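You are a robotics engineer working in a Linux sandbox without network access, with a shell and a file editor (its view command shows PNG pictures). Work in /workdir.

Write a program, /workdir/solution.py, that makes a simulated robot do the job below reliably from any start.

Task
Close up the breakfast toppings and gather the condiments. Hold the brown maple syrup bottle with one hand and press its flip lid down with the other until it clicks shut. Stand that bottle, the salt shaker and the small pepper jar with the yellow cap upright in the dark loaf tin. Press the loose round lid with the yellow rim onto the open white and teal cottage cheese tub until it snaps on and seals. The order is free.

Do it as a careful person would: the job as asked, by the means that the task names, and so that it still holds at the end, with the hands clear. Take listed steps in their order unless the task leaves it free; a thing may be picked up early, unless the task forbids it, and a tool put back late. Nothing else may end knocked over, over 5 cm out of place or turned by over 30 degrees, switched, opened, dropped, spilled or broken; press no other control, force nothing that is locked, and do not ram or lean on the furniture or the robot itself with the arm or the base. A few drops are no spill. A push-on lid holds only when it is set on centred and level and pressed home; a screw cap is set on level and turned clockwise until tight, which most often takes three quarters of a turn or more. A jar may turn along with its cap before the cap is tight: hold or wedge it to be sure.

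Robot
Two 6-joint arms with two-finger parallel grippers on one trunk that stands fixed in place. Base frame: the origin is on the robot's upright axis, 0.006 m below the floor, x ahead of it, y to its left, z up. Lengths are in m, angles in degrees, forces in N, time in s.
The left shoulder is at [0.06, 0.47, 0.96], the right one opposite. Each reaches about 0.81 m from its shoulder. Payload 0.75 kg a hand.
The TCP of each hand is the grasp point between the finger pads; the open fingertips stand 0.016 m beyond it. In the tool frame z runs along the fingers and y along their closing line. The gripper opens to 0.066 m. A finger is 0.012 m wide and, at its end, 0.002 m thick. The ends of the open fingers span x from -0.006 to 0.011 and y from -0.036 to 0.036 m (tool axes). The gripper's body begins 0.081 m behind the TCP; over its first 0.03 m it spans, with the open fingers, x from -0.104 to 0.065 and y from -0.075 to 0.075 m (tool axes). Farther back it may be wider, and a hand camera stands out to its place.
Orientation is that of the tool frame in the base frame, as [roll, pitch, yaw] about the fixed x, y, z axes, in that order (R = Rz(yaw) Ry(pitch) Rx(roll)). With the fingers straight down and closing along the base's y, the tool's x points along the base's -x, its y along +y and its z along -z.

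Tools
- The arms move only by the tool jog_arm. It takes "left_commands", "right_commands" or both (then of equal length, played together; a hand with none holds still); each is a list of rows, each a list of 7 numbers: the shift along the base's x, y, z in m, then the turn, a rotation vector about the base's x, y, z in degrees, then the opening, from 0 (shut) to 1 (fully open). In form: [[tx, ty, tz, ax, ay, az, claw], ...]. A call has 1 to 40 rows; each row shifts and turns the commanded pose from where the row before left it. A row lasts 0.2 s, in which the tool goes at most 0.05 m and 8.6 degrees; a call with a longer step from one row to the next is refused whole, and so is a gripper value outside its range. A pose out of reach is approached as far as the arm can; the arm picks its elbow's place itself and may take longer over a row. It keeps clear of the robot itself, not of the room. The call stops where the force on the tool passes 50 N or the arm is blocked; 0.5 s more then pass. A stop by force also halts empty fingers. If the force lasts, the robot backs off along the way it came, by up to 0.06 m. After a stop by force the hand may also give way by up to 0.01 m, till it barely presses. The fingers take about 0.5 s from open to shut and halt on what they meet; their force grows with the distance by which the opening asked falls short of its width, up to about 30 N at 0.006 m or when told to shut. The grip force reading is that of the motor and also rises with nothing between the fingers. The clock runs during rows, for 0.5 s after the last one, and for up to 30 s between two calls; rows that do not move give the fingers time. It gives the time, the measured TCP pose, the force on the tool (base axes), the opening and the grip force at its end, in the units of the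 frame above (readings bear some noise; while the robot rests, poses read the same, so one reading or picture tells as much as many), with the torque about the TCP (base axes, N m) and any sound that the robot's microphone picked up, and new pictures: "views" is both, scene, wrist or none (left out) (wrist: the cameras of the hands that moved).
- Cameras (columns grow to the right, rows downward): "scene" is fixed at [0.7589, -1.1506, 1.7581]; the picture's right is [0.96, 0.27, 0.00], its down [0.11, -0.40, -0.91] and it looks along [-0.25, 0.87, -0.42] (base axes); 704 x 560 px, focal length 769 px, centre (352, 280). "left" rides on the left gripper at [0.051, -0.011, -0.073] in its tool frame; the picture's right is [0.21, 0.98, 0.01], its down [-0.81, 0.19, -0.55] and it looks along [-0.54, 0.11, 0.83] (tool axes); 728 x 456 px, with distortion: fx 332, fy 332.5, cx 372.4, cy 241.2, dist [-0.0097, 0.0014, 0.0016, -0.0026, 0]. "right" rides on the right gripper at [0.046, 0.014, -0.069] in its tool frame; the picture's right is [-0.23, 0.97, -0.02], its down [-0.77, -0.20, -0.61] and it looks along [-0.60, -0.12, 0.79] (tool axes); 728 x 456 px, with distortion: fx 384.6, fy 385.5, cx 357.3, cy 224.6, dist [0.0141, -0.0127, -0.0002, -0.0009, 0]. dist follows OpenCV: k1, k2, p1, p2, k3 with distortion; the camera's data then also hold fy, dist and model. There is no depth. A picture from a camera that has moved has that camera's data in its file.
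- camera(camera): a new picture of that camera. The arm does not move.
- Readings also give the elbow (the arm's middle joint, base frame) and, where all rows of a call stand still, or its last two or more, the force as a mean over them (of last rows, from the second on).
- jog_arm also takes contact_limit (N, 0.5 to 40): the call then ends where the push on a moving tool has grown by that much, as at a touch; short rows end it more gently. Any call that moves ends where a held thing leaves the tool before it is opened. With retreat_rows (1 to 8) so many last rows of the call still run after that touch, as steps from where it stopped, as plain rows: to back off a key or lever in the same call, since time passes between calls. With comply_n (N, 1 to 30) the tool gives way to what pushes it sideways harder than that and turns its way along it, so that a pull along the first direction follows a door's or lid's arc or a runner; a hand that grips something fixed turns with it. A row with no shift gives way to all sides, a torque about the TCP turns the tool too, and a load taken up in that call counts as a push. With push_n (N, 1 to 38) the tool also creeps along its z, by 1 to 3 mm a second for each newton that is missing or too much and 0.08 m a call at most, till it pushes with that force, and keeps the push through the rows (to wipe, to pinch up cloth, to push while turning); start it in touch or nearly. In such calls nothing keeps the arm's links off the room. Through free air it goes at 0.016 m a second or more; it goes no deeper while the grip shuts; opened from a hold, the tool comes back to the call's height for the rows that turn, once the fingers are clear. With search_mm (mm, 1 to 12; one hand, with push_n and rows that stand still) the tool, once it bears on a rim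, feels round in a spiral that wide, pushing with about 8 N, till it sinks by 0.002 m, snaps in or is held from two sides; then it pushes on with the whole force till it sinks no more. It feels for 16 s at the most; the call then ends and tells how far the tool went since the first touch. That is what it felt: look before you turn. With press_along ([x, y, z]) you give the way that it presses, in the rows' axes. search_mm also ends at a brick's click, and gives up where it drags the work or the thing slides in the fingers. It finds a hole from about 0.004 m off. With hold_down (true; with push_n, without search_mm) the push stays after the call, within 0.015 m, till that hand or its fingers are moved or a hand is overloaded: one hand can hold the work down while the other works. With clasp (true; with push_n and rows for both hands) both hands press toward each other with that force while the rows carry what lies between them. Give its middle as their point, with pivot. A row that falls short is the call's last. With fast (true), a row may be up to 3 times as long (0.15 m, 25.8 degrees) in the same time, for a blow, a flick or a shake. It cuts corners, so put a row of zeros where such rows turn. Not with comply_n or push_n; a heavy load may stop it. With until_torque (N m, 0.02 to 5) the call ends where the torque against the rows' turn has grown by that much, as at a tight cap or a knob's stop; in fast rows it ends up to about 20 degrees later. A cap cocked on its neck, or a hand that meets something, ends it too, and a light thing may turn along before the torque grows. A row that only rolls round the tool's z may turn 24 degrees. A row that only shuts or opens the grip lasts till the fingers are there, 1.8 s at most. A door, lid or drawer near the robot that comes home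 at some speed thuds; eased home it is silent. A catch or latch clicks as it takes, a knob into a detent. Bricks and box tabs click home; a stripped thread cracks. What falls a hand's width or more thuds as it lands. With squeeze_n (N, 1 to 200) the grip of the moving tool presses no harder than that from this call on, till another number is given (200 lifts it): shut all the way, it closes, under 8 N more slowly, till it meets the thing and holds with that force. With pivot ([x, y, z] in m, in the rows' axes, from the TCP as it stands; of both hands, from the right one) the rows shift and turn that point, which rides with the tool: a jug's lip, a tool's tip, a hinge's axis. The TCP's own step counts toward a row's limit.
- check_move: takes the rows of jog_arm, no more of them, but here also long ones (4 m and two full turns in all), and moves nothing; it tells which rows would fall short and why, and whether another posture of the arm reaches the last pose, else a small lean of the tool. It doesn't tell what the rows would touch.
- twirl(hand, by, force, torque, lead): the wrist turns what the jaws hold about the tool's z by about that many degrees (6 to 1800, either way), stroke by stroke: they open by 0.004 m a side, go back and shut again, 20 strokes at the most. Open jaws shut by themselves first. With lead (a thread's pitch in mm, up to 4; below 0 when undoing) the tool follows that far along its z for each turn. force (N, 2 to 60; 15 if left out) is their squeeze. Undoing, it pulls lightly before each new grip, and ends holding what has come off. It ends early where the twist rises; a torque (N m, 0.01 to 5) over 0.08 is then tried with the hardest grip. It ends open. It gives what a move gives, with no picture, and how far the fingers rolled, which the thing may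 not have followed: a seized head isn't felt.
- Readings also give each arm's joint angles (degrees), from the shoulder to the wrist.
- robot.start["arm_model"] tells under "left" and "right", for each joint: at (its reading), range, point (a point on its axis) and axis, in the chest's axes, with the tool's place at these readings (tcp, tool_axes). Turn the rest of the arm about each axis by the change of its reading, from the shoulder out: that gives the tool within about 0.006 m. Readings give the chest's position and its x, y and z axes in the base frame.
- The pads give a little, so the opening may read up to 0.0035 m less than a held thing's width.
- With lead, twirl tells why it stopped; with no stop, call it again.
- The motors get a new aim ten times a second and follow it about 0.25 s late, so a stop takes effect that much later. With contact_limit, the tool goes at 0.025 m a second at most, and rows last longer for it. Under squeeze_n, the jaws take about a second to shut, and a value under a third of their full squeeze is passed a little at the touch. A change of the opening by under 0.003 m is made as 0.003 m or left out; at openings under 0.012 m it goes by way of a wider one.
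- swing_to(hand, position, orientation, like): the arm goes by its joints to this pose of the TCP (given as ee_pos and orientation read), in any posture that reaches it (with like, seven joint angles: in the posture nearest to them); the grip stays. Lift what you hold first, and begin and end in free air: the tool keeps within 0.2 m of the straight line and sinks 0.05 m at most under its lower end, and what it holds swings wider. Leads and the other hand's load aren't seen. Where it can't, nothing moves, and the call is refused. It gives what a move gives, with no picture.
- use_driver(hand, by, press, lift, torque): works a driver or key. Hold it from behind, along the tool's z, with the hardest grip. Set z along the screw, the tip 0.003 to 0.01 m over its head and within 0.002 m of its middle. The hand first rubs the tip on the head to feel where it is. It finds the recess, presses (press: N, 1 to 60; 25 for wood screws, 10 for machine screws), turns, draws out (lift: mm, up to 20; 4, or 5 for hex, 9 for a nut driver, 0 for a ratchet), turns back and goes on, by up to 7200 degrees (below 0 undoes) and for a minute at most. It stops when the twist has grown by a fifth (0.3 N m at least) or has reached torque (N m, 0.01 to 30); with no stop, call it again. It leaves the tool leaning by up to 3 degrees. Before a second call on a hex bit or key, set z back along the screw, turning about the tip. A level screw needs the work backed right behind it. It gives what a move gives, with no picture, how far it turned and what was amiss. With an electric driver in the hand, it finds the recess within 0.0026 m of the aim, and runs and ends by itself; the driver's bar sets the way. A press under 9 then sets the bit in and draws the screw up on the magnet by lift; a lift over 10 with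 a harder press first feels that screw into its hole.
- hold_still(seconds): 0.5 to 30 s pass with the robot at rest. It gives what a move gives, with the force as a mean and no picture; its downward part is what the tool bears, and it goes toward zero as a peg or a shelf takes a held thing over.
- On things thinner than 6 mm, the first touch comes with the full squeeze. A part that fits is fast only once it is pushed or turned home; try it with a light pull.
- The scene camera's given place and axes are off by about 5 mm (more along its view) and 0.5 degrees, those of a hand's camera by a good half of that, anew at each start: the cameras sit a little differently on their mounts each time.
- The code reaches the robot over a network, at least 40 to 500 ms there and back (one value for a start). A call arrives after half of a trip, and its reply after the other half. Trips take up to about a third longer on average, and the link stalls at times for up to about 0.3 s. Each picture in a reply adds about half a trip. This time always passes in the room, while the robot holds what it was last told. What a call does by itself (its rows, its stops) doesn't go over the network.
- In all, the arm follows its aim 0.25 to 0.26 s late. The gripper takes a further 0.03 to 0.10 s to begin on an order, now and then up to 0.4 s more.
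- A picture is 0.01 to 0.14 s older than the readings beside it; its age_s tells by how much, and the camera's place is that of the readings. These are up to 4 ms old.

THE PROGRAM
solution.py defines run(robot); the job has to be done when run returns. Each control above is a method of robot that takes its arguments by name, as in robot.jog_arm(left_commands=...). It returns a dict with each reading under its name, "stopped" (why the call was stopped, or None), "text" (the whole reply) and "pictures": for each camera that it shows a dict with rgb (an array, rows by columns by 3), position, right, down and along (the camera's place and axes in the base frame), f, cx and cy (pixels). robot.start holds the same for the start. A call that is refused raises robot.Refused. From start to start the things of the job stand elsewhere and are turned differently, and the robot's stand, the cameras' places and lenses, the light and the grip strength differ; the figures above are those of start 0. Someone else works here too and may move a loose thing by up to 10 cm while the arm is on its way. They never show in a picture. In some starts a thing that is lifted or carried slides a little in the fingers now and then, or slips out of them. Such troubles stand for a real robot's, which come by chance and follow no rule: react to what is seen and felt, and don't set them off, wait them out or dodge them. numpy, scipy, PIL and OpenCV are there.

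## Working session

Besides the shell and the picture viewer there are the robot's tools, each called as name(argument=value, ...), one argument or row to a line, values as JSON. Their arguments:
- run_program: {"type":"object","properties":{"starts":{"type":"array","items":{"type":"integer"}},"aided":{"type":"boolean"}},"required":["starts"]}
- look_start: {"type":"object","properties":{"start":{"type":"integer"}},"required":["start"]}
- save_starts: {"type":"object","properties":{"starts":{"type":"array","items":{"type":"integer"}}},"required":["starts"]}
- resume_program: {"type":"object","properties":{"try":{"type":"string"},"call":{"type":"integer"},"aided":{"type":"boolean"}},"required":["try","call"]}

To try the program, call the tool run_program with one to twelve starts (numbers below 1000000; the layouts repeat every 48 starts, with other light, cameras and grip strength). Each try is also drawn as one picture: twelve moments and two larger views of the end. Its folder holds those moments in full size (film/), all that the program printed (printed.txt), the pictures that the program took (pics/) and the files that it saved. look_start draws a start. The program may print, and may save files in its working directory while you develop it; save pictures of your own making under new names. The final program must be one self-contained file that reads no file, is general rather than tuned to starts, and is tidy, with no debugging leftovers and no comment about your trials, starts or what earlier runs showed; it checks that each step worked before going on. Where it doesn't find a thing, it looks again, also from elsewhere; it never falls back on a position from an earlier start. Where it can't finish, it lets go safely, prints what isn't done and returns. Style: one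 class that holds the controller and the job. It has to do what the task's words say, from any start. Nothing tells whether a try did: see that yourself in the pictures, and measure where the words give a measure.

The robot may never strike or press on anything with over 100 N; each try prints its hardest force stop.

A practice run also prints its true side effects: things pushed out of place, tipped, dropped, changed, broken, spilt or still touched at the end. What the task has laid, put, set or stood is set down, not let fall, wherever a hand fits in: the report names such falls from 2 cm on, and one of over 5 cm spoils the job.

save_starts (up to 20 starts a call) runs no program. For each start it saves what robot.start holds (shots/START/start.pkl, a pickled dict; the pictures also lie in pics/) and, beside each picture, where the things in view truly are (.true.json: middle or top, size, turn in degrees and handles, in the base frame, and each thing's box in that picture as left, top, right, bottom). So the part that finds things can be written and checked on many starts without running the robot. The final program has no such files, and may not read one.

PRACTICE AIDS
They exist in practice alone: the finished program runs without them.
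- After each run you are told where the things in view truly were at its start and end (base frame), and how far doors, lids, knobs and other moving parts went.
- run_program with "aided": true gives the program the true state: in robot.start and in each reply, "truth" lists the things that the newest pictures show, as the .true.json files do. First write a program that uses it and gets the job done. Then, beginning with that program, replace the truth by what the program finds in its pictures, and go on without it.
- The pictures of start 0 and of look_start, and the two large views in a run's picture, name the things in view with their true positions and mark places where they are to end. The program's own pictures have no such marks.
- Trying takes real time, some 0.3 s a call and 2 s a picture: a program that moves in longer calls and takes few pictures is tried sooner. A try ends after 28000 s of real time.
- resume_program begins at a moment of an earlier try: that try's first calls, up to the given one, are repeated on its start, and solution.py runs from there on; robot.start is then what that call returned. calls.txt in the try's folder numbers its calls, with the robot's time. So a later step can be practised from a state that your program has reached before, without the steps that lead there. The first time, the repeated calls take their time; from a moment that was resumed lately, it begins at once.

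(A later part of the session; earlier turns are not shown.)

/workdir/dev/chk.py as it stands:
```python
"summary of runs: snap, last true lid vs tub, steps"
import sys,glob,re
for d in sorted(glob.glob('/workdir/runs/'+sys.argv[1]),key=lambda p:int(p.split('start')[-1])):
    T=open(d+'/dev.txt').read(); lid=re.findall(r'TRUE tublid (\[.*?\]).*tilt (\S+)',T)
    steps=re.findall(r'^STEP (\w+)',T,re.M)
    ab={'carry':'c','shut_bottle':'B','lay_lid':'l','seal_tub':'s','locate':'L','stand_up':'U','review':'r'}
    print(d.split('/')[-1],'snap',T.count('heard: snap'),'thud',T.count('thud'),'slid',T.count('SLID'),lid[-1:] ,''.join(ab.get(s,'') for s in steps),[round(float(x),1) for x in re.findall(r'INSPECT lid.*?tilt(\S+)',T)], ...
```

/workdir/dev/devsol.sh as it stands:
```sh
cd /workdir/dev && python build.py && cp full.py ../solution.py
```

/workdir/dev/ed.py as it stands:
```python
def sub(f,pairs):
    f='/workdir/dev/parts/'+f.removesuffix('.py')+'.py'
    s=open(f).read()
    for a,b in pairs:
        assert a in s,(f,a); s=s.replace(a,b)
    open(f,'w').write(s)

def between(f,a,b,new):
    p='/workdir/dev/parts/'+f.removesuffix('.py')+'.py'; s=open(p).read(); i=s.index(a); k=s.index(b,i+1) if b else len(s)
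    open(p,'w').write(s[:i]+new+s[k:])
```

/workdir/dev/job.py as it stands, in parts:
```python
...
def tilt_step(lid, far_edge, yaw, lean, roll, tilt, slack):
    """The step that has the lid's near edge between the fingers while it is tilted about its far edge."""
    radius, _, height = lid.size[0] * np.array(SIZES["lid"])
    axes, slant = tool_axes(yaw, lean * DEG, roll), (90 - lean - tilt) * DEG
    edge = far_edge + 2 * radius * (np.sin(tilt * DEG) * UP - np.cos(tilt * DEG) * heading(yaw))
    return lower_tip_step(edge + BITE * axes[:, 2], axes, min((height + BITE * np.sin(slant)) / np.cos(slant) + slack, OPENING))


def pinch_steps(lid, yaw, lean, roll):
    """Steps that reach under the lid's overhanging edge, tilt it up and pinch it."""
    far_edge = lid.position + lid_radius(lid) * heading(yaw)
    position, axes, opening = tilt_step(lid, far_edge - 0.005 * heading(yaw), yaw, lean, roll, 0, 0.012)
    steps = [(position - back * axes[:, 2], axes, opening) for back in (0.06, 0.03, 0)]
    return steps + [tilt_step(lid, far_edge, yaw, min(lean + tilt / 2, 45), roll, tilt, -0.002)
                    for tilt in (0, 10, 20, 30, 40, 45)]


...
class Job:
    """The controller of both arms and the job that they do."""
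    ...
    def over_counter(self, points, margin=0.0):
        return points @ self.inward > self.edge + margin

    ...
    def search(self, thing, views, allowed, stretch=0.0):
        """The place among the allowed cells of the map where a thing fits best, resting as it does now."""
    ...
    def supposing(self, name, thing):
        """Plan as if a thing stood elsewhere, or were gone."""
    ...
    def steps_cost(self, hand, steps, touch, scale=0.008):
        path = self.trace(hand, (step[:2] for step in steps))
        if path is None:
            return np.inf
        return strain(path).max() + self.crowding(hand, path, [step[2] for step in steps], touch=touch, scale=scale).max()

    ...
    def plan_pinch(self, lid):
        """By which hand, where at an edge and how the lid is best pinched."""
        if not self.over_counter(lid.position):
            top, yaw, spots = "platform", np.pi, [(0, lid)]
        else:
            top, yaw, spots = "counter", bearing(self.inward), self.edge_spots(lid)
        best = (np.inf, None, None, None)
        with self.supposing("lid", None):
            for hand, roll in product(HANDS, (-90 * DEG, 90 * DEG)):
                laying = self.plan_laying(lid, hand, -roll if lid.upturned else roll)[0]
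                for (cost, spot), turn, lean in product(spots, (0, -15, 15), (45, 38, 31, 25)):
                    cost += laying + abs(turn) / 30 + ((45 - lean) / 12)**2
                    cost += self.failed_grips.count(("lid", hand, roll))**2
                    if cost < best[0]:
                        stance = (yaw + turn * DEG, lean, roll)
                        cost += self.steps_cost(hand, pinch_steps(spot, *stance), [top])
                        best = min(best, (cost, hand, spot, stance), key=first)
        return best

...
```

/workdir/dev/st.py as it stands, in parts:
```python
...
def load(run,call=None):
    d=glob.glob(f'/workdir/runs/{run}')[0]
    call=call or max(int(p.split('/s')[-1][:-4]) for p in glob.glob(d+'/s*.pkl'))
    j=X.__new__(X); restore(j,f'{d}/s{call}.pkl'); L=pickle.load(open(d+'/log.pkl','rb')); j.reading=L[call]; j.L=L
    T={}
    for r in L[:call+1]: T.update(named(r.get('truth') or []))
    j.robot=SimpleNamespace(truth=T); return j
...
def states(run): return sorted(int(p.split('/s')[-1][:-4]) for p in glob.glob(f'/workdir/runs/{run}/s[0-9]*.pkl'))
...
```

```bash
cd /workdir/dev && grep -v "settle\|take_pictures" ../runs/065_start1009/dev.txt | sed 's/stopped in row.*/STOP/; s/F\[[^]]*\]//' | cut -c1-130 | sed -n '1,100p'
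```

```text
STATE at call 150 cpu 1
STEP <lambda> []
STATE at call 150 cpu 1
STEP lay_lid []
PINCHPLAN 0.2 right [ 0.2854 -0.2688  0.8885] [ -1.  45. -90.]
  #151 397.6 pinch_lid/hover/go r24 [0.2019, -0.2727, 0.9422]  w0.0661 0.2  
CONFIRM lid [ 0.2863 -0.2689  0.8885] yaw0 tilt0.0 fit0.82/0.82 s3.0 shift [ 0.9 -0.1  0. ]
  #153 400.6 pinch_lid/take_steps/line r6 [0.2246, -0.2762, 0.9191]  w0.0441 0.1  
  #156 404.9 pinch_lid/take_steps/line r6 [0.2471, -0.2765, 0.9014]  w0.0441 0.1  
  #157 405.8 pinch_lid/take_steps/line r1 [0.2469, -0.2751, 0.8971]  w0.0302 0.8  
      TRUE tublid [0.288, -0.267, 0.894] by [5. 0. 0.] tilt 0 yaw -94.0 
  #158 407.3 pinch_lid/take_steps/line r2 [0.2464, -0.2745, 0.9098]  w0.0215 0.1 STOP
      TRUE tublid [0.299, -0.267, 0.894] by [11.  0.  0.] tilt 0 yaw -96.0 
  #159 408.3 pinch_lid/take_steps/line r2 [0.2474, -0.2743, 0.9244]  w0.0174 0.1  
  #160 409.6 pinch_lid/take_steps/line r3 [0.2534, -0.2754, 0.9378]  w0.0133 0.1  
  #161 410.9 pinch_lid/take_steps/line r3 [0.2625, -0.2742, 0.9533]  w0.0087 0.0  
  #162 411.7 pinch_lid/take_steps/line r1 [0.2667, -0.275, 0.9586]  w0.0087 0.1  
  #163 413.2 lay_lid/pinch_lid/set_fingers r3 [0.2671, -0.2757, 0.9602]  w0.0 25.6  
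TROUBLE RuntimeError('the fingers missed the lid')
STEP let_go ['right']
  #164 414.0 attempt/let_go/relax r1 [0.267, -0.2759, 0.9599]  w0.0 25.7  
STEP let_go ['left']
  #165 414.9 attempt/let_go/relax l1 [0.2662, 0.4657, 1.2349]  w0.0661 0.0  
STATE at call 165 cpu 1
STEP locate ['lid']
  #166 417.8 locate/look_at/go r11 [0.2061, -0.3074, 1.0266]  w0.0655 0.1  
  #168 423.2 locate/look_at/go r18 [0.3267, -0.3099, 1.0373]  w0.0655 0.1  
LOCATED lid [ 0.3036 -0.2689  0.8885] yaw0 tilt0.0 fit0.81/0.82 s3.0 shift [17.3 -0.   0. ]
STATE at call 169 cpu 2
STEP lay_lid []
PINCHPLAN 2.8 right [ 0.2871 -0.2686  0.8885] [-16.  45.  90.]
  #170 427.1 slide_lid/hover/go r8 [0.3542, -0.2689, 0.9736]  w0.0655 0.0  
CONFIRM lid [ 0.3026 -0.2689  0.8885] yaw0 tilt0.0 fit0.81/0.82 s3.0 shift [-1. -0.  0.]
  #172 430.5 touch_down/take_steps/line r8 [0.3548, -0.2681, 0.9277]  w0.0586 0.0  
  #173 431.7 touch_down/take_steps/line r3 [0.3533, -0.2688, 0.9082]  w0.0586 0.0  
  #174 433.6 slide_lid/touch_down/push r6 [0.3536, -0.2687, 0.9066]  w0.0586 0.1  
  #175 435.4 lay_lid/slide_lid/push r6 [0.3305, -0.27, 0.905]  w0.0586 0.2  
      TRUE tublid [0.287, -0.269, 0.894] by [-13.  -2.   0.] tilt 0 yaw -95.0 
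  #176 436.9 lay_lid/slide_lid/push r4 [0.329, -0.269, 0.905]  w0.0589 0.4  
      TRUE tublid [0.285, -0.268, 0.894] by [-2.  1.  0.] tilt 0 yaw -95.0 
  #177 438.4 lay_lid/slide_lid/set_fingers r3 [0.3287, -0.2679, 0.9051]  w0.0658 0.2  
  #178 439.8 lay_lid/slide_lid/line r4 [0.3437, -0.2653, 0.9499]  w0.0658 0.0  
  #179 442.8 locate/look_at/go r11 [0.2917, -0.3435, 1.0342]  w0.0658 0.3  
  #181 447.9 locate/look_at/go r17 [0.2281, -0.2409, 1.028]  w0.0658 0.0  
LOCATED lid [ 0.2883 -0.2702  0.8885] yaw0 tilt0.0 fit0.82/0.82 s3.0 shift [ 1.2 -1.6  0. ]
STATE at call 182 cpu 3
STEP lay_lid []
PINCHPLAN 0.7 right [ 0.2883 -0.2702  0.8885] [-16.  45.  90.]
  #183 451.6 pinch_lid/hover/go r8 [0.2075, -0.257, 0.9392]  w0.0658 0.2  
CONFIRM lid [ 0.2882 -0.2704  0.8885] yaw0 tilt0.0 fit0.82/0.82 s3.0 shift [-0.  -0.1  0. ]
  #185 454.6 pinch_lid/take_steps/line r6 [0.2279, -0.2609, 0.9229]  w0.0438 0.1  
  #186 456.5 pinch_lid/take_steps/line r6 [0.2503, -0.267, 0.9021]  w0.0438 0.1  
  #189 459.8 pinch_lid/take_steps/line r1 [0.2491, -0.2665, 0.8982]  w0.0299 0.1  
      TRUE tublid [0.288, -0.269, 0.894] by [ 3. -1.  0.] tilt 0 yaw -94.0 
  #190 461.7 pinch_lid/take_steps/line r2 [0.2503, -0.265, 0.9123]  w0.0238 0.0 STOP
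      TRUE tublid [0.291, -0.269, 0.901] by [3. 0. 7.] tilt 8 yaw -96.0 
  #191 463.4 pinch_lid/take_steps/line r2 [0.2496, -0.2676, 0.9254]  w0.0165 0.1 STOP
      TRUE tublid [0.293, -0.271, 0.908] by [ 2. -2.  7.] tilt 17 yaw -95.0 
  #192 465.5 pinch_lid/take_steps/line r3 [0.2585, -0.2673, 0.9436]  w0.0107 33.0 STOP
      TRUE tublid [0.298, -0.271, 0.919] by [ 5.  0. 11.] tilt 31 yaw -97.0 
  #193 466.5 pinch_lid/take_steps/line r2 [0.2632, -0.2706, 0.9512]  w0.0101 5.7  
      TRUE tublid [0.301, -0.273, 0.923] by [ 3. -2.  4.] tilt 37 yaw -97.0 
  #194 468.1 pinch_lid/take_steps/line r2 [0.2703, -0.2706, 0.958]  w0.0087 5.9  
      TRUE tublid [0.304, -0.273, 0.927] by [3. 0. 4.] tilt 43 yaw -98.0 
  #195 469.6 lay_lid/pinch_lid/set_fingers r3 [0.2712, -0.2706, 0.9595]  w0.0078 33.0  
      TRUE tublid [0.304, -0.273, 0.928] by [0. 0. 1.] tilt 45 yaw -99.0 
  #196 470.8 pinch_lid/rise/line r3 [0.2699, -0.2706, 0.9853]  w0.0064 32.6  
      TRUE tublid [0.294, -0.271, 0.948] by [-10.   2.  20.] tilt 58 yaw -101.0 
  #197 480.1 lower_lid/hover/go r40 [0.3606, -0.1802, 1.0844]  w0.0064 33.7  
      TRUE tublid [0.376, -0.165, 1.04] by [ 82. 106.  92.] tilt 110 yaw 96.0 
  #198 488.8 lower_lid/hover/go r40 [0.4816, -0.2381, 1.3028]  w0.0064 33.0  
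      TRUE tublid [0.487, -0.195, 1.27] by [111. -30. 230.] tilt 35 yaw 0.0 
  #199 491.4 lower_lid/hover/go r10 [0.4796, -0.2376, 1.0939]  w0.0064 33.1  
      TRUE tublid [0.481, -0.195, 1.06] by [  -6.    0. -210.] tilt 35 yaw 0.0 
CONFIRM tub [ 0.4874 -0.2121  0.8885] yaw0 tilt0.0 fit0.66/0.66 s9.7 shift [-0.2 -0.2  0. ]
  #201 494.6 lower_lid/take_steps/line r7 [0.483, -0.2433, 1.0575]  w0.0064 33.4  
      TRUE tublid [0.485, -0.199, 1.024] by [  4.  -4. -36.] tilt 33 yaw -1.0 
      TRUE tublid [0.487, -0.2, 1.024] by [ 2. -1.  0.] tilt 33 yaw -1.0 
CONFIRM tub [ 0.4869 -0.2121  0.8885] yaw0 tilt0.0 fit0.66/0.66 s9.7 shift [-0.5  0.   0. ]
  #205 499.7 lower_lid/take_steps/line r4 [0.4845, -0.248, 1.0517]  w0.0104 0.0  
      TRUE tublid [0.488, -0.199, 1.02] by [ 0.  0. -4.] tilt 29 yaw -1.0 
      TRUE tublid [0.487, -0.2, 1.018] by [-1. -1. -2.] tilt 26 yaw -2.0 
  #207 502.4 lower_lid/take_steps/line r4 [0.4815, -0.2536, 1.0396]  w0.0154 0.0  
      TRUE tublid [0.486, -0.202, 1.013] by [-1. -2. -5.] tilt 18 yaw -2.0 
  #208 503.6 lower_lid/take_steps/line r3 [0.4838, -0.2538, 1.032]  w0.0215 0.2  
      TRUE tublid [0.487, -0.202, 1.008] by [ 1.  0. -5.] tilt 12 yaw 0.0 
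  #209 505.3 lower_lid/take_steps/line r5 [0.4821, -0.2592, 1.03]  w0.0264 0.1  
      TRUE tublid [0.484, -0.21, 1.007] by [-3. -8. -1.] tilt 8 yaw 2.0 
      TRUE tublid [0.484, -0.209, 1.008] by [0. 1. 1.] tilt 10 yaw 2.0 
  #211 508.0 lower_lid/take_steps/line r4 [0.4777, -0.2641, 1.0352]  w0.0304 0.0  
      TRUE dairy tub [0.48, -0.217, 0.945] by [-3. -7.  0.] tilt 0 yaw -17.0 
      TRUE tublid [0.48, -0.217, 1.009] by [-4. -8.  1.] tilt 11 yaw 1.0 
  #213 511.1 lower_lid/take_steps/line r6 [0.4786, -0.2638, 1.0343]  w0.0386 0.0  
      TRUE tublid [0.481, -0.216, 1.006] by [ 0.  1. -2.] tilt 8 yaw 1.0 
  #214 513.1 lower_lid/take_steps/line r7 [0.4792, -0.26, 1.04]  w0.0484 0.0  
      TRUE tublid [0.482, -0.215, 1.005] by [ 1.  1. -1.] tilt 5 yaw 3.0 
  #216 515.8 lower_lid/take_steps/line r4 [0.4757, -0.2673, 1.0372]  w0.0525 0.0  
STATE at call 216 cpu 4
STEP seal_tub []
  #217 518.8 inspect_lid/look_at/go r11 [0.4284, -0.2314, 1.0979]  w0.0661 0.2  
```

```bash
cd /workdir/dev && cat > /tmp/e.py <<'E'
from ed import *
sub('80_lid',[
('''    return steps + [tilt_step(lid, far_edge, yaw, min(lean + tilt / 2, 45), roll, tilt, -0.002)
                    for tilt in (0, 10, 20, 30, 40, 45)]''','''    last = max(lean, 45)
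    return steps + [tilt_step(lid, far_edge, yaw, min(lean + tilt / 2, last), roll, tilt, -0.002)
                    for tilt in (*range(0, 90 - last, 10), 90 - last)]'''),
('(45, 38, 31, 25)','(55, 45, 38, 31, 25)'),
('((45 - lean) / 12)**2','((55 - lean) / 20)**2.5'),
('cost += self.failed_grips.count(("lid", hand, roll))**2','cost += 2 * max(self.failed_grips.count(("lid", hand, roll)) - 1, 0)'),
])
E
PYTHONPATH=. python /tmp/e.py && sh devsol.sh;  export OMP_NUM_THREADS=1 OPENBLAS_NUM_THREADS=1; cat > /tmp/t5.py <<'E'
import sys; sys.path.insert(0,'/workdir/dev')
from st import *
import job
for p in sorted(glob.glob('/workdir/runs/06[2-4]*/dev.txt')):
    t=open(p).read(); run=p.split('/')[-2]
    m=re.search(r'#(\d+) \S+ pinch_lid/hover/go',t)
    if not m: continue
    j=load(run,max(s for s in states(run) if s<int(m.group(1)))); lid=j.things['lid']
    c,h,sp,st_=Job.plan_pinch(j,lid); top='counter' if j.over_counter(lid.position) else 'platform'
    with j.supposing('lid',None): print(run,top,round(j.counter,3),round(c,1),h[0],st_[1],[round(j.steps_cost(h,pinch_steps(sp,st_[0],l,st_[2]),[top]),1) for l in (55,45,38)])
E
python /tmp/t5.py
```

```text
062_start20 counter 0.826 1.0 r 38 [3.6, 1.0, 0.4]
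062_start21 counter 0.921 0.4 r 55 [0.3, 0.2, 0.2]
062_start25 counter 0.827 4.5 r 31 [94.9, 10.1, 4.6]
062_start28 counter 0.914 0.2 r 55 [0.1, 0.1, 0.1]
062_start29 counter 0.894 0.0 r 55 [0.0, 0.0, 0.0]
062_start30 counter 0.897 0.4 r 45 [0.8, 0.2, 0.2]
062_start31 counter 0.821 1.6 r 38 [13.5, 3.6, 0.9]
062_start33 counter 0.907 0.3 l 55 [0.3, 0.2, 0.1]
062_start34 counter 0.91 0.1 r 55 [0.1, 0.1, 0.1]
062_start35 counter 0.81 2.5 r 31 [29.9, 6.3, 2.2]
062_start36 counter 0.931 0.5 r 45 [0.7, 0.3, 0.2]
062_start38 counter 0.825 2.2 r 38 [66.9, 6.0, 1.5]
063_start1000 counter 0.798 5.6 r 25 [3842.3, 307.4, 54.7]
063_start1001 counter 0.885 0.1 r 55 [0.0, 0.0, 0.0]
063_start1002 counter 0.895 0.5 r 55 [0.5, 0.3, 0.2]
063_start1003 platform 0.806 0.4 r 45 [0.8, 0.2, 0.2]
063_start1004 counter 0.822 2.7 r 31 [107.6, 9.9, 2.2]
063_start1005 counter 0.802 4.5 r 25 [1229.5, 121.2, 25.1]
063_start1006 counter 0.818 8.3 r 25 [209.0, 19.7, 12.1]
063_start1007 counter 0.91 0.0 r 55 [0.0, 0.0, 0.0]
063_start1020 platform 0.803 0.4 r 45 [0.6, 0.2, 0.1]
063_start1021 platform 0.791 0.3 r 55 [0.2, 0.2, 0.2]
064_start1006 platform 0.818 0.9 r 45 [3.2, 0.7, 0.6]
064_start1009 counter 0.889 0.2 r 55 [0.2, 0.1, 0.1]
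064_start1010 counter 0.909 0.0 l 55 [0.0, 0.0, 0.0]
064_start1015 counter 0.901 0.1 r 55 [0.0, 0.0, 0.0]
064_start1026 platform 0.828 2.4 r 38 [10.7, 2.4, 1.7]
064_start1031 platform 0.798 0.3 r 45 [0.4, 0.1, 0.0]
064_start1032 counter 0.904 0.1 l 55 [0.1, 0.2, 0.2]
064_start1033 platform 0.826 1.8 r 38 [7.9, 1.7, 1.1]
064_start1040 platform 0.789 0.2 r 55 [0.2, 0.1, 0.0]
064_start1045 platform 0.799 0.3 r 45 [0.4, 0.1, 0.1]
```

resume_program(
  try="064_start1009",
  call=150,
  aided=true,
)

```text
start 1009: the program ran to its end; ended at 642 s after 106 calls; force stops 0; side effects: none; picture: runs/066_start1009/film.png
truly, at the start (base frame, m): maple flavor bottle middle [0.359, 0.012, 0.975], turned -98.0 degrees; maple flavor bottle flip lid middle [0.395, 0.007, 1.073], turned to 137.3 degrees (shut 0.0, open 150.0); spice jar middle [0.48, 0.266, 0.94], turned -63.0 degrees; salt shaker middle [0.287, -0.074, 0.937], turned 20.0 degrees; dairy tub middle [0.484, -0.208, 0.945], turned -16.0 degrees; rolling pin middle [0.37, 0.603, 0.918], turned -58.0 degrees; lid middle [0.48, 0.266, 0.986], turned -63.0 degrees; lid middle [0.35, -0.267, 0.894], turned -95.0 degrees
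truly, at the end (base frame, m): maple flavor bottle middle [0.489, 0.062, 0.979], turned -101.0 degrees; maple flavor bottle flip lid middle [0.489, 0.062, 1.069], turned to -0.0 degrees (shut 0.0, open 150.0); spice jar middle [0.542, 0.041, 0.945], turned -146.0 degrees; salt shaker middle [0.606, 0.015, 0.941], turned 17.0 degrees; dairy tub middle [0.478, -0.206, 0.945], turned -17.0 degrees; flour ramekin middle [0.411, -0.506, 0.913], turned -67.0 degrees; rolling pin middle [0.37, 0.603, 0.918], turned -58.0 degrees; lid middle [0.478, -0.206, 1.001], turned -107.0 degrees
truly, parts that move: maple flavor bottle flip lid turns from 0 (shut) to 150 (open) degrees: 137.3 at the start, -0 to 137.3 on the way, -0 at the end; island middle drawer slides from 0 (shut) to 413 (open) mm: 0 at the start, 0 to 0 on the way, 0 at the end; island right drawer slides from 0 (shut) to 413 (open) mm: 0 at the start, 0 to 0 on the way, 0 at the end
All done.
```

```bash
cd /workdir/dev && d=$(ls -d ../runs/*_start1009 | tail -1); echo $d; grep -v "settle\|take_pictures" $d/dev.txt | sed 's/stopped in row.*/STOP/; s/F\[[^]]*\]//' | cut -c1-130 | sed -n '5,48p'
```

```text
../runs/066_start1009
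PINCHPLAN 0.2 right [ 0.2854 -0.2688  0.8885] [ -1.  55. -90.]
  #151 397.8 pinch_lid/hover/go r25 [0.1923, -0.2736, 0.9348]  w0.0661 0.0  
CONFIRM lid [ 0.2866 -0.2685  0.8885] yaw0 tilt0.0 fit0.82/0.82 s3.0 shift [1.2 0.3 0. ]
  #153 400.8 pinch_lid/take_steps/line r6 [0.2172, -0.2765, 0.916]  w0.0371 0.1  
  #155 403.9 pinch_lid/take_steps/line r6 [0.2451, -0.2764, 0.9014]  w0.0371 0.1  
  #156 405.3 pinch_lid/take_steps/line r1 [0.2451, -0.2758, 0.8967]  w0.0232 0.7  
      TRUE tublid [0.287, -0.266, 0.894] by [4. 1. 0.] tilt 0 yaw -94.0 
  #157 407.0 pinch_lid/take_steps/line r2 [0.2441, -0.2741, 0.9138]  w0.0174 0.1 STOP
      TRUE tublid [0.288, -0.266, 0.902] by [1. 0. 8.] tilt 10 yaw -95.0 
  #158 408.1 pinch_lid/take_steps/line r2 [0.2467, -0.2751, 0.924]  w0.0133 3.2  
      TRUE tublid [0.291, -0.266, 0.909] by [3. 0. 7.] tilt 17 yaw -94.0 
  #159 410.2 pinch_lid/take_steps/line r3 [0.2561, -0.2767, 0.9446]  w0.0078 33.3 STOP
      TRUE tublid [0.294, -0.268, 0.92] by [ 3. -2. 11.] tilt 33 yaw -93.0 
  #160 411.9 pinch_lid/take_steps/line r1 [0.2572, -0.2768, 0.9454]  w0.0087 3.3 STOP
  #161 413.2 lay_lid/pinch_lid/set_fingers r3 [0.2581, -0.2766, 0.9465]  w0.0072 32.9  
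  #162 414.4 pinch_lid/rise/line r3 [0.2565, -0.2758, 0.9747]  w0.0061 29.3  
      TRUE tublid [0.286, -0.267, 0.944] by [-8.  0. 22.] tilt 48 yaw -92.0 
  #163 419.3 lower_lid/hover/go r20 [0.4611, -0.2039, 1.0747]  w0.0061 29.2  
      TRUE tublid [0.495, -0.209, 1.054] by [209.  58. 110.] tilt 33 yaw -111.0 
CONFIRM tub [ 0.4874 -0.2118  0.8885] yaw0 tilt0.0 fit0.66/0.66 s9.7 shift [-0.2  0.   0. ]
  #165 422.2 lower_lid/take_steps/line r6 [0.4583, -0.2096, 1.0472]  w0.0061 29.9  
      TRUE tublid [0.493, -0.214, 1.027] by [ -2.  -5. -27.] tilt 33 yaw -112.0 
      TRUE tublid [0.492, -0.212, 1.026] by [-1.  2. -1.] tilt 33 yaw -112.0 
CONFIRM tub [ 0.4874 -0.2118  0.8885] yaw0 tilt0.0 fit0.66/0.66 s9.7 shift [-0.  0.  0.]
  #168 426.0 lower_lid/take_steps/line r4 [0.4503, -0.2048, 1.0393]  w0.011 0.1  
      TRUE tublid [0.492, -0.211, 1.02] by [ 0.  1. -6.] tilt 27 yaw -113.0 
  #169 427.4 lower_lid/take_steps/line r4 [0.4477, -0.2051, 1.0266]  w0.0151 0.0  
      TRUE tublid [0.491, -0.212, 1.012] by [-1. -1. -8.] tilt 18 yaw -112.0 
  #170 428.7 lower_lid/take_steps/line r3 [0.4465, -0.2055, 1.0189]  w0.0209 0.1  
      TRUE tublid [0.489, -0.211, 1.008] by [-2.  1. -4.] tilt 11 yaw -113.0 
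  #171 430.3 lower_lid/take_steps/line r5 [0.4428, -0.201, 1.021]  w0.0258 0.1  
      TRUE tublid [0.484, -0.209, 1.008] by [-5.  2.  0.] tilt 10 yaw -115.0 
  #172 431.8 lower_lid/take_steps/line r4 [0.435, -0.198, 1.024]  w0.0299 0.0  
      TRUE dairy tub [0.476, -0.207, 0.945] by [-8.  1.  0.] tilt 0 yaw -17.0 
      TRUE tublid [0.477, -0.207, 1.009] by [-7.  2.  1.] tilt 11 yaw -115.0 
  #173 433.6 lower_lid/take_steps/line r6 [0.4326, -0.1975, 1.0247]  w0.038 0.0  
      TRUE tublid [0.479, -0.209, 1.006] by [ 2. -2. -3.] tilt 6 yaw -115.0 
      TRUE tublid [0.481, -0.209, 1.005] by [ 2.  0. -1.] tilt 7 yaw -117.0 
  #175 436.9 lower_lid/take_steps/line r7 [0.4378, -0.1973, 1.0283]  w0.0478 0.1  
  #176 438.4 lower_lid/take_steps/line r4 [0.4276, -0.195, 1.0264]  w0.0519 0.0  
STATE at call 178 cpu 1
STEP seal_tub []
  #179 444.4 inspect_lid/look_at/go r14 [0.4247, -0.2378, 1.0975]  w0.0658 0.1  
  #181 450.6 inspect_lid/look_at/go r22 [0.4376, -0.1728, 1.0916]  w0.0658 0.0  
```

run_program(
  starts=[1021,1053,1058,1061,1069,1072,1074,1082,1083,1093,1067,1102],
  aided=true,
)

```text
start 1021: the program ran to its end; ended at 724 s after 286 calls; force stops 0; side effects: none; picture: runs/067_start1021/film.png
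truly, at the start (base frame, m): maple flavor bottle middle [0.294, 0.184, 0.869], turned 65.0 degrees; maple flavor bottle flip lid middle [0.263, 0.198, 0.956], turned to 142.1 degrees (shut 0.0, open 150.0); loaf tin top [0.487, 0.174, 0.796], turned -37.0 degrees; spice jar middle [0.393, 0.363, 0.838], turned 119.0 degrees; salt shaker middle [0.243, -0.048, 0.834], turned -157.0 degrees; dairy tub middle [0.42, -0.169, 0.843], turned 94.0 degrees; lid middle [0.393, 0.363, 0.879], turned 119.0 degrees; loaf tin middle [0.487, 0.174, 0.824], turned -37.0 degrees; flour ramekin middle [0.394, -0.407, 0.813], turned -32.0 degrees; pastry blender middle [0.38, -0.613, 0.804], turned -89.0 degrees; teaspoon middle [0.523, -0.413, 0.799], turned -24.0 degrees
truly, at the end (base frame, m): maple flavor bottle middle [0.449, 0.202, 0.873], turned -157.0 degrees; maple flavor bottle flip lid middle [0.449, 0.202, 0.954], turned to -0.0 degrees (shut 0.0, open 150.0); spice jar middle [0.491, 0.168, 0.842], turned -179.0 degrees; salt shaker middle [0.536, 0.138, 0.837], turned -174.0 degrees; dairy tub middle [0.418, -0.167, 0.843], turned 93.0 degrees
truly, parts that move: maple flavor bottle flip lid turns from 0 (shut) to 150 (open) degrees: 142.1 at the start, -0 to 142.1 on the way, -0 at the end; island middle drawer slides from 0 (shut) to 370 (open) mm: 0 at the start, 0 to 0 on the way, 0 at the end
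Trouble: the clasp was stopped
Trouble: the lid slipped out of the clasp
Trouble: the clasped lid did not get to its goal
All done.

start 1053: the program ran to its end; ended at 787 s after 311 calls; force stops 0; side effects: yoghurt/cap on the floor; picture: runs/067_start1053/film.png
truly, at the start (base frame, m): maple flavor bottle middle [0.341, 0.095, 0.882], turned 145.0 degrees; maple flavor bottle flip lid middle [0.324, 0.072, 0.977], turned to 115.8 degrees (shut 0.0, open 150.0); loaf tin top [0.579, 0.119, 0.808], turned 37.0 degrees; spice jar middle [0.363, 0.001, 0.851], turned 99.0 degrees; salt shaker middle [0.429, 0.328, 0.843], turned -70.0 degrees; dairy tub middle [0.511, -0.158, 0.855], turned -103.0 degrees; lid middle [0.363, 0.001, 0.893], turned 99.0 degrees; lid middle [0.373, -0.209, 0.808], turned -94.0 degrees; loaf tin middle [0.579, 0.119, 0.837], turned 37.0 degrees; cereal bowl middle [0.539, -0.314, 0.838], turned -54.0 degrees
truly, at the end (base frame, m): maple flavor bottle middle [0.535, 0.09, 0.886], turned 97.0 degrees; maple flavor bottle flip lid middle [0.535, 0.09, 0.969], turned to -0.0 degrees (shut 0.0, open 150.0); spice jar middle [0.581, 0.119, 0.855], turned 93.0 degrees; salt shaker middle [0.629, 0.153, 0.847], turned -171.0 degrees; dairy tub middle [0.511, -0.158, 0.855], turned -103.0 degrees; flour ramekin middle [0.317, -0.494, 0.826], turned -75.0 degrees; cereal bowl middle [0.539, -0.314, 0.838], turned -54.0 degrees
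truly, parts that move: maple flavor bottle flip lid turns from 0 (shut) to 150 (open) degrees: 115.8 at the start, -0 to 115.8 on the way, -0 at the end; island middle drawer slides from 0 (shut) to 377 (open) mm: 0 at the start, 0 to 0 on the way, 0 at the end; island left drawer slides from 0 (shut) to 377 (open) mm: -0 at the start, -0 to -0 on the way, -0 at the end
Trouble: the lid slipped out of the clasp
Trouble: the lid slipped out of the clasp
Trouble: the clasped lid did not get to its goal
Trouble: the lid is not to be seen
Trouble: the lid is not to be seen
Trouble: the lid is not to be seen
Trouble: the lid is not to be seen
Trouble: the lid is not to be seen
Trouble: the lid is not to be seen
gave up (dev)

start 1058: the program ran to its end; ended at 523 s after 205 calls; force stops 0; side effects: none; picture: runs/067_start1058/film.png
truly, at the start (base frame, m): maple flavor bottle middle [0.302, 0.664, 0.997], turned -77.0 degrees; maple flavor bottle flip lid middle [0.338, 0.673, 1.099], turned to 134.7 degrees (shut 0.0, open 150.0); spice jar middle [0.385, 0.449, 0.961], turned 141.0 degrees; salt shaker middle [0.392, 0.724, 0.954], turned 101.0 degrees; dairy tub middle [0.598, 0.345, 0.966], turned -144.0 degrees; lid middle [0.385, 0.449, 1.009], turned 141.0 degrees; pastry blender middle [0.501, -0.299, 0.923], turned -86.0 degrees; lid middle [0.427, 0.214, 0.913], turned -58.0 degrees; kitchen scale tare button middle [0.663, -0.339, 0.929], slid to -0.0 (shut 0.0, open 0.002)
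truly, at the end (base frame, m): maple flavor bottle middle [0.533, 0.672, 1.001], turned -67.0 degrees; maple flavor bottle flip lid middle [0.532, 0.672, 1.094], turned to -0.0 degrees (shut 0.0, open 150.0); loaf tin top [0.568, 0.72, 0.912], turned 54.0 degrees; spice jar middle [0.574, 0.726, 0.966], turned -105.0 degrees; salt shaker middle [0.613, 0.78, 0.958], turned -143.0 degrees; dairy tub middle [0.598, 0.343, 0.966], turned -147.0 degrees; pastry blender middle [0.501, -0.299, 0.923], turned -86.0 degrees; lid middle [0.598, 0.343, 1.023], turned -37.0 degrees; lid middle [0.574, 0.726, 1.013], turned -105.0 degrees
truly, parts that move: maple flavor bottle flip lid turns from 0 (shut) to 150 (open) degrees: 134.7 at the start, -0 to 134.7 on the way, -0 at the end; kitchen scale tare button slides from 0 (shut) to 2 (open) mm: -0 at the start, -0 to -0 on the way, -0 at the end; island middle drawer slides from 0 (shut) to 426 (open) mm: 0 at the start, 0 to 0 on the way, 0 at the end; island right drawer slides from 0 (shut) to 426 (open) mm: 0 at the start, 0 to 0 on the way, 0 at the end
All done.

start 1061: the program ran to its end; ended at 469 s after 194 calls; force stops 0; side effects: none; picture: runs/067_start1061/film.png
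truly, at the start (base frame, m): maple flavor bottle middle [0.312, 0.079, 0.912], turned 171.0 degrees; maple flavor bottle flip lid middle [0.307, 0.045, 1.003], turned to 139.9 degrees (shut 0.0, open 150.0); spice jar middle [0.319, 0.307, 0.88], turned 70.0 degrees; salt shaker middle [0.336, -0.002, 0.878], turned 131.0 degrees; dairy tub middle [0.507, -0.124, 0.885], turned 15.0 degrees; lid middle [0.319, 0.307, 0.923], turned 70.0 degrees; lid middle [0.32, -0.161, 0.837], turned -98.0 degrees; loaf tin middle [0.568, 0.179, 0.866], turned 94.0 degrees; cereal bowl middle [0.572, -0.246, 0.867], turned -52.0 degrees
truly, at the end (base frame, m): maple flavor bottle middle [0.565, 0.238, 0.916], turned -161.0 degrees; maple flavor bottle flip lid middle [0.565, 0.239, 1.0], turned to -0.0 degrees (shut 0.0, open 150.0); loaf tin top [0.568, 0.179, 0.836], turned 94.0 degrees; spice jar middle [0.567, 0.192, 0.884], turned 104.0 degrees; salt shaker middle [0.568, 0.134, 0.882], turned 118.0 degrees; dairy tub middle [0.514, -0.12, 0.885], turned 17.0 degrees; flour ramekin middle [0.345, -0.442, 0.854], turned -138.0 degrees; rolling pin middle [0.367, 0.583, 0.857], turned -98.0 degrees
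truly, parts that move: maple flavor bottle flip lid turns from 0 (shut) to 150 (open) degrees: 139.9 at the start, -0 to 139.9 on the way, -0 at the end; island middle drawer slides from 0 (shut) to 384 (open) mm: 0 at the start, 0 to 0 on the way, 0 at the end
All done.

start 1069: the program ran to its end; ended at 451 s after 202 calls; force stops 0; side effects: none; picture: runs/067_start1069/film.png
truly, at the start (base frame, m): maple flavor bottle middle [0.294, 0.184, 0.869], turned 65.0 degrees; maple flavor bottle flip lid middle [0.263, 0.198, 0.956], turned to 142.1 degrees (shut 0.0, open 150.0); loaf tin top [0.487, 0.174, 0.796], turned -37.0 degrees; spice jar middle [0.393, 0.363, 0.838], turned 119.0 degrees; salt shaker middle [0.243, -0.048, 0.834], turned -157.0 degrees; dairy tub middle [0.42, -0.169, 0.843], turned 94.0 degrees; lid middle [0.393, 0.363, 0.879], turned 119.0 degrees; lid middle [0.305, -0.136, 0.796], turned -59.0 degrees; loaf tin middle [0.487, 0.174, 0.824], turned -37.0 degrees; cereal bowl middle [0.583, -0.201, 0.821], turned -68.0 degrees
truly, at the end (base frame, m): 
truly, parts that move: maple flavor bottle flip lid turns from 0 (shut) to 150 (open) degrees: 142.1 at the start, -0 to 142.1 on the way, -0 at the end; island middle drawer slides from 0 (shut) to 370 (open) mm: 0 at the start, 0 to 0 on the way, 0 at the end
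gave up (dev)

start 1072: the program ran to its end; ended at 637 s after 250 calls; force stops 0; side effects: none; picture: runs/067_start1072/film.png
truly, at the start (base frame, m): maple flavor bottle middle [0.318, -0.031, 0.874], turned 98.0 degrees; maple flavor bottle flip lid middle [0.286, -0.035, 0.963], turned to 132.8 degrees (shut 0.0, open 150.0); loaf tin top [0.522, 0.07, 0.801], turned 163.0 degrees; spice jar middle [0.311, 0.131, 0.844], turned -82.0 degrees; salt shaker middle [0.393, -0.021, 0.841], turned -9.0 degrees; dairy tub middle [0.578, -0.187, 0.848], turned -47.0 degrees; lid middle [0.311, 0.131, 0.885], turned -82.0 degrees; loaf tin middle [0.522, 0.07, 0.83], turned 163.0 degrees; lid middle [0.419, -0.229, 0.802], turned -56.0 degrees; rolling pin middle [0.327, 0.424, 0.822], turned -85.0 degrees
truly, at the end (base frame, m): maple flavor bottle middle [0.466, 0.086, 0.878], turned 83.0 degrees; maple flavor bottle flip lid middle [0.466, 0.086, 0.959], turned to -0.0 degrees (shut 0.0, open 150.0); loaf tin top [0.522, 0.07, 0.801], turned 163.0 degrees; spice jar middle [0.512, 0.071, 0.847], turned 41.0 degrees; salt shaker middle [0.563, 0.053, 0.844], turned 90.0 degrees; dairy tub middle [0.583, -0.182, 0.848], turned -46.0 degrees; rolling pin middle [0.327, 0.424, 0.822], turned -85.0 degrees
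truly, parts that move: maple flavor bottle flip lid turns from 0 (shut) to 150 (open) degrees: 132.8 at the start, -0 to 132.9 on the way, -0 at the end; island middle drawer slides from 0 (shut) to 369 (open) mm: 0 at the start, 0 to 0 on the way, 0 at the end; island middle cupboard right door turns from 0 (shut) to 100 (open) degrees: 0 at the start, 0 to 0 on the way, 0 at the end
All done.

start 1074: the program ran to its end; ended at 713 s after 299 calls; force stops 0; side effects: none; picture: runs/067_start1074/film.png
truly, at the start (base frame, m): maple flavor bottle middle [0.38, 0.012, 0.909], turned -64.0 degrees; maple flavor bottle flip lid middle [0.407, 0.026, 1.004], turned to 121.6 degrees (shut 0.0, open 150.0); loaf tin top [0.595, 0.176, 0.833], turned -179.0 degrees; spice jar middle [0.399, 0.178, 0.877], turned -26.0 degrees; salt shaker middle [0.288, 0.022, 0.869], turned 100.0 degrees; dairy tub middle [0.549, -0.162, 0.882], turned 37.0 degrees; lid middle [0.399, 0.178, 0.92], turned -26.0 degrees; lid middle [0.367, -0.176, 0.834], turned -130.0 degrees; loaf tin middle [0.595, 0.176, 0.863], turned -179.0 degrees; cereal bowl middle [0.552, -0.33, 0.863], turned -129.0 degrees
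truly, at the end (base frame, m): maple flavor bottle middle [0.531, 0.176, 0.913], turned -78.0 degrees; maple flavor bottle flip lid middle [0.53, 0.176, 0.997], turned to -0.0 degrees (shut 0.0, open 150.0); loaf tin top [0.595, 0.176, 0.833], turned -179.0 degrees; spice jar middle [0.583, 0.173, 0.881], turned -48.0 degrees; salt shaker middle [0.643, 0.176, 0.873], turned 104.0 degrees; dairy tub middle [0.55, -0.162, 0.882], turned 35.0 degrees; flour ramekin middle [0.342, -0.551, 0.851], turned -145.0 degrees; rolling pin middle [0.37, 0.641, 0.858], turned -76.0 degrees
truly, parts that move: maple flavor bottle flip lid turns from 0 (shut) to 150 (open) degrees: 121.6 at the start, -0 to 121.6 on the way, -0 at the end; island middle drawer slides from 0 (shut) to 385 (open) mm: 0 at the start, 0 to 0 on the way, 0 at the end
Trouble: a move fell short: stopped in row 6 (left hand): the held thing left the tool; the commanded pose is now the measured one
Trouble: a move fell short: stopped in row 5 (left hand): the held thing left the tool; the commanded pose is now the measured one
All done.

start 1082: the program ran to its end; ended at 536 s after 228 calls; force stops 0; side effects: none; picture: runs/067_start1082/film.png
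truly, at the start (base frame, m): maple flavor bottle middle [0.362, 0.269, 0.863], turned 120.0 degrees; maple flavor bottle flip lid middle [0.34, 0.256, 0.957], turned to 105.9 degrees (shut 0.0, open 150.0); loaf tin top [0.581, 0.092, 0.79], turned 29.0 degrees; spice jar middle [0.335, 0.125, 0.832], turned 82.0 degrees; salt shaker middle [0.383, 0.062, 0.827], turned 163.0 degrees; dairy tub middle [0.42, -0.118, 0.837], turned 146.0 degrees; lid middle [0.335, 0.125, 0.874], turned 82.0 degrees; lid middle [0.307, -0.118, 0.791], turned -112.0 degrees; loaf tin middle [0.581, 0.092, 0.819], turned 29.0 degrees; cereal bowl middle [0.529, -0.287, 0.816], turned -137.0 degrees
truly, at the end (base frame, m): maple flavor bottle middle [0.528, 0.064, 0.867], turned 111.0 degrees; maple flavor bottle flip lid middle [0.528, 0.064, 0.948], turned to -0.0 degrees (shut 0.0, open 150.0); loaf tin top [0.581, 0.092, 0.79], turned 29.0 degrees; spice jar middle [0.58, 0.091, 0.836], turned 30.0 degrees; salt shaker middle [0.636, 0.122, 0.831], turned 92.0 degrees; dairy tub middle [0.42, -0.118, 0.837], turned 146.0 degrees; flour ramekin middle [0.297, -0.445, 0.808], turned -149.0 degrees
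truly, parts that move: maple flavor bottle flip lid turns from 0 (shut) to 150 (open) degrees: 105.9 at the start, -0 to 106 on the way, -0 at the end; island middle drawer slides from 0 (shut) to 369 (open) mm: 0 at the start, 0 to 0 on the way, 0 at the end
All done.

start 1083: the program ran to its end; ended at 1197 s after 466 calls; force stops 0; side effects: yoghurt was pushed out of place; picture: runs/067_start1083/film.png
truly, at the start (base frame, m): maple flavor bottle middle [0.278, 0.095, 0.878], turned 7.0 degrees; maple flavor bottle flip lid middle [0.274, 0.123, 0.972], turned to 114.3 degrees (shut 0.0, open 150.0); loaf tin top [0.53, 0.163, 0.804], turned -58.0 degrees; spice jar middle [0.284, 0.216, 0.847], turned 62.0 degrees; salt shaker middle [0.273, -0.126, 0.844], turned 179.0 degrees; dairy tub middle [0.448, -0.136, 0.851], turned 177.0 degrees; lid middle [0.284, 0.216, 0.888], turned 62.0 degrees; lid middle [0.299, -0.261, 0.805], turned -110.0 degrees; loaf tin middle [0.53, 0.163, 0.833], turned -58.0 degrees; cereal bowl middle [0.517, -0.324, 0.831], turned -133.0 degrees
truly, at the end (base frame, m): maple flavor bottle middle [0.5, 0.208, 0.882], turned 1.0 degrees; maple flavor bottle flip lid middle [0.5, 0.208, 0.963], turned to -0.0 degrees (shut 0.0, open 150.0); loaf tin top [0.53, 0.163, 0.804], turned -58.0 degrees; spice jar middle [0.529, 0.164, 0.851], turned 143.0 degrees; salt shaker middle [0.56, 0.111, 0.848], turned 161.0 degrees; dairy tub middle [0.555, -0.033, 0.851], turned -175.0 degrees; lid middle [0.555, -0.033, 0.901], turned -101.0 degrees; lid middle [0.529, 0.164, 0.892], turned 143.0 degrees; loaf tin middle [0.53, 0.163, 0.833], turned -58.0 degrees; cereal bowl middle [0.517, -0.324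, 0.831], turned -133.0 degrees; plastic measuring cup middle [0.776, -0.237, 0.842], turned -165.0 degrees; glass batter bowl middle [0.911, 0.028, 0.86], turned -60.0 degrees; rolling pin middle [0.3, 0.53, 0.826], turned -84.0 degrees; biscuit ring middle [0.631, 0.339, 0.837], turned -28.0 degrees
truly, parts that move: maple flavor bottle flip lid turns from 0 (shut) to 150 (open) degrees: 114.3 at the start, -0 to 114.3 on the way, -0 at the end; island middle drawer slides from 0 (shut) to 373 (open) mm: 0 at the start, 0 to 0 on the way, 0 at the end; island left drawer slides from 0 (shut) to 373 (open) mm: -0 at the start, -0 to -0 on the way, -0 at the end
Trouble: the lid did not snap on
Trouble: the lid did not snap on
Trouble: the lid did not snap on
Trouble: the lid did not snap on
Trouble: the lid did not snap on
Trouble: the lid did not snap on
Trouble: the lid did not snap on
Trouble: the lid did not snap on
Trouble: the lid did not snap on
gave up (dev)

start 1093: the program ran to its end; ended at 604 s after 240 calls; force stops 0; side effects: none; picture: runs/067_start1093/film.png
truly, at the start (base frame, m): maple flavor bottle middle [0.275, 0.08, 0.877], turned 61.0 degrees; maple flavor bottle flip lid middle [0.246, 0.096, 0.965], turned to 138.4 degrees (shut 0.0, open 150.0); loaf tin top [0.48, 0.173, 0.805], turned -34.0 degrees; spice jar middle [0.275, 0.188, 0.847], turned 66.0 degrees; salt shaker middle [0.401, -0.095, 0.842], turned -59.0 degrees; dairy tub middle [0.557, -0.174, 0.851], turned 5.0 degrees; lid middle [0.275, 0.188, 0.888], turned 66.0 degrees; lid middle [0.318, -0.211, 0.805], turned -97.0 degrees; loaf tin middle [0.48, 0.173, 0.833], turned -34.0 degrees; rolling pin middle [0.285, 0.481, 0.824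], turned -102.0 degrees
truly, at the end (base frame, m): maple flavor bottle middle [0.439, 0.202, 0.881], turned 25.0 degrees; maple flavor bottle flip lid middle [0.439, 0.202, 0.962], turned to -0.0 degrees (shut 0.0, open 150.0); spice jar middle [0.482, 0.173, 0.851], turned 112.0 degrees; salt shaker middle [0.533, 0.136, 0.846], turned -93.0 degrees; dairy tub middle [0.565, -0.167, 0.851], turned 4.0 degrees; rolling pin middle [0.285, 0.481, 0.824], turned -102.0 degrees
truly, parts that move: maple flavor bottle flip lid turns from 0 (shut) to 150 (open) degrees: 138.4 at the start, -0 to 138.4 on the way, -0 at the end; island middle drawer slides from 0 (shut) to 369 (open) mm: 0 at the start, 0 to 0 on the way, 0 at the end
All done.

start 1067: the program ran to its end; ended at 659 s after 237 calls; force stops 0; side effects: none; picture: runs/067_start1067/film.png
truly, at the start (base frame, m): maple flavor bottle middle [0.471, -0.35, 0.998], turned -53.0 degrees; maple flavor bottle flip lid middle [0.502, -0.327, 1.097], turned to 142.8 degrees (shut 0.0, open 150.0); loaf tin top [0.733, -0.584, 0.913], turned 38.0 degrees; spice jar middle [0.514, -0.597, 0.962], turned -124.0 degrees; salt shaker middle [0.645, -0.306, 0.954], turned -77.0 degrees; dairy tub middle [0.451, -0.66, 0.967], turned 149.0 degrees; lid middle [0.514, -0.597, 1.01], turned -124.0 degrees
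truly, at the end (base frame, m): maple flavor bottle middle [0.682, -0.629, 1.002], turned -63.0 degrees; maple flavor bottle flip lid middle [0.681, -0.629, 1.096], turned to -0.0 degrees (shut 0.0, open 150.0); spice jar middle [0.715, -0.584, 0.967], turned -44.0 degrees; salt shaker middle [0.77, -0.559, 0.959], turned -19.0 degrees; dairy tub middle [0.451, -0.66, 0.967], turned 149.0 degrees; lid middle [0.451, -0.66, 1.024], turned -167.0 degrees
truly, parts that move: maple flavor bottle flip lid turns from 0 (shut) to 150 (open) degrees: 142.8 at the start, -0 to 142.9 on the way, -0 at the end; island middle drawer slides from 0 (shut) to 427 (open) mm: 0 at the start, 0 to 0 on the way, 0 at the end; island right drawer slides from 0 (shut) to 427 (open) mm: 0 at the start, 0 to 0 on the way, 0 at the end
All done.

start 1102: the program ran to its end; ended at 921 s after 373 calls; force stops 0; side effects: yoghurt/cap on the floor; picture: runs/067_start1102/film.png
truly, at the start (base frame, m): maple flavor bottle middle [0.328, 0.316, 0.897], turned 144.0 degrees; maple flavor bottle flip lid middle [0.31, 0.291, 0.99], turned to 124.9 degrees (shut 0.0, open 150.0); loaf tin top [0.506, 0.051, 0.822], turned 131.0 degrees; spice jar middle [0.325, -0.002, 0.866], turned -112.0 degrees; salt shaker middle [0.315, -0.085, 0.859], turned 30.0 degrees; dairy tub middle [0.393, -0.267, 0.87], turned 73.0 degrees; lid middle [0.325, -0.002, 0.908], turned -112.0 degrees; lid middle [0.29, -0.183, 0.823], turned -106.0 degrees; loaf tin middle [0.506, 0.051, 0.852], turned 131.0 degrees; cereal bowl middle [0.552, -0.289, 0.849], turned -72.0 degrees
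truly, at the end (base frame, m): maple flavor bottle middle [0.471, 0.086, 0.901], turned -178.0 degrees; maple flavor bottle flip lid middle [0.471, 0.087, 0.984], turned to -0.0 degrees (shut 0.0, open 150.0); loaf tin top [0.506, 0.051, 0.822], turned 131.0 degrees; spice jar middle [0.509, 0.046, 0.87], turned -159.0 degrees; salt shaker middle [0.542, -0.003, 0.863], turned -60.0 degrees; dairy tub middle [0.393, -0.267, 0.87], turned 73.0 degrees; flour ramekin middle [0.354, -0.512, 0.84], turned -48.0 degrees; rolling pin middle [0.371, 0.602, 0.844], turned -80.0 degrees
truly, parts that move: maple flavor bottle flip lid turns from 0 (shut) to 150 (open) degrees: 124.9 at the start, -0 to 124.9 on the way, -0 at the end; island middle drawer slides from 0 (shut) to 378 (open) mm: 0 at the start, 0 to 0 on the way, 0 at the end; island left drawer slides from 0 (shut) to 378 (open) mm: 0 at the start, 0 to 0 on the way, 0 at the end; island right drawer slides from 0 (shut) to 378 (open) mm: 0 at the start, 0 to 0 on the way, 0 at the end
Trouble: a move is out of reach
Trouble: the lid is not to be seen
Trouble: the lid is not to be seen
Trouble: the lid is not to be seen
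Trouble: the lid is not to be seen
Trouble: the lid is not to be seen
Trouble: the lid is not to be seen
Trouble: the lid is not to be seen
Trouble: the lid is not to be seen
gave up (dev)
```

```bash
cd /workdir/dev && python chk.py '067*' | cut -c1-330
```

```text
067_start1021 snap 1 thud 0 slid 2 [('[0.418, -0.167, 0.894]', '1')] ccBBclLlssr [0.3, 0.3] ["the clasp was stopped')", "the lid slipped out of the clasp')", "the clasped lid did not get to its goal')"] []
067_start1053 snap 0 thud 1 slid 1 [('[0.187, -0.127, 0.865]', '1')] ccBcllLLLrLLLL [] ["the lid slipped out of the clasp')", "the lid slipped out of the clasp')", "the clasped lid did not get to its goal')", "the lid is not to be seen')", "the lid is not to be seen')", "the lid is not to be seen')", "the lid is not to be seen')
067_start1058 snap 1 thud 0 slid 1 [('[0.598, 0.343, 1.023]', '0')] ccBBcllssr [0.3, 0.3] [] []
067_start1061 snap 1 thud 0 slid 1 [('[0.514, -0.12, 0.936]', '0')] ccBcllssr [0.2, 0.1] [] []
067_start1067 snap 1 thud 0 slid 0 [('[0.451, -0.66, 1.026]', '0')] ccBBcllssr [0.1, 0.1] [] []
067_start1069 snap 0 thud 0 slid 1 [('[0.422, -0.17, 0.897]', '2')] ccBBcll [] ["there is no room to take the lid')"] []
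067_start1072 snap 1 thud 0 slid 0 [('[0.583, -0.182, 0.897]', '0')] ccBclllssssssr [11.1, 9.6, 7.7, 5.5, 0.6, 0.2] [] []
067_start1074 snap 1 thud 0 slid 0 [('[0.551, -0.162, 0.933]', '0')] cLccLcBcllsssr [3.3, 0.4, 0.4] ['a move fell short: stopped in row 6 (left hand): t', 'a move fell short: stopped in row 5 (left hand): t'] []
067_start1082 snap 1 thud 0 slid 0 [('[0.419, -0.117, 0.888]', '0')] ccBBclssr [0.4, 0.3] [] []
067_start1083 snap 1 thud 0 slid 0 [('[0.555, -0.033, 0.901]', '0')] ccBcllsLsLsLsrLsLsLsLsrLsLs [0.6, 0.5, 0.3, 0.4, 0.5, 0.3, 0.1, 0.5, 0.4, 0.2] ["the lid did not snap on')", "the lid did not snap on')", "the lid did not snap on')", "the lid did not snap on')", "the lid did not snap on')", "the lid did not snap on')", "the li
067_start1093 snap 1 thud 0 slid 0 [('[0.565, -0.167, 0.901]', '0')] ccBcllsssr [6.9, 0.2, 0.2] [] []
067_start1102 snap 0 thud 1 slid 2 [('[0.172, -0.113, 0.841]', '3')] ccBBcllLLLrLLLLrLL [] ["a move is out of reach')", "the lid is not to be seen')", "the lid is not to be seen')", "the lid is not to be seen')", "the lid is not to be seen')", "the lid is not to be seen')", "the lid is not to be seen')", "the lid is not to be se
```

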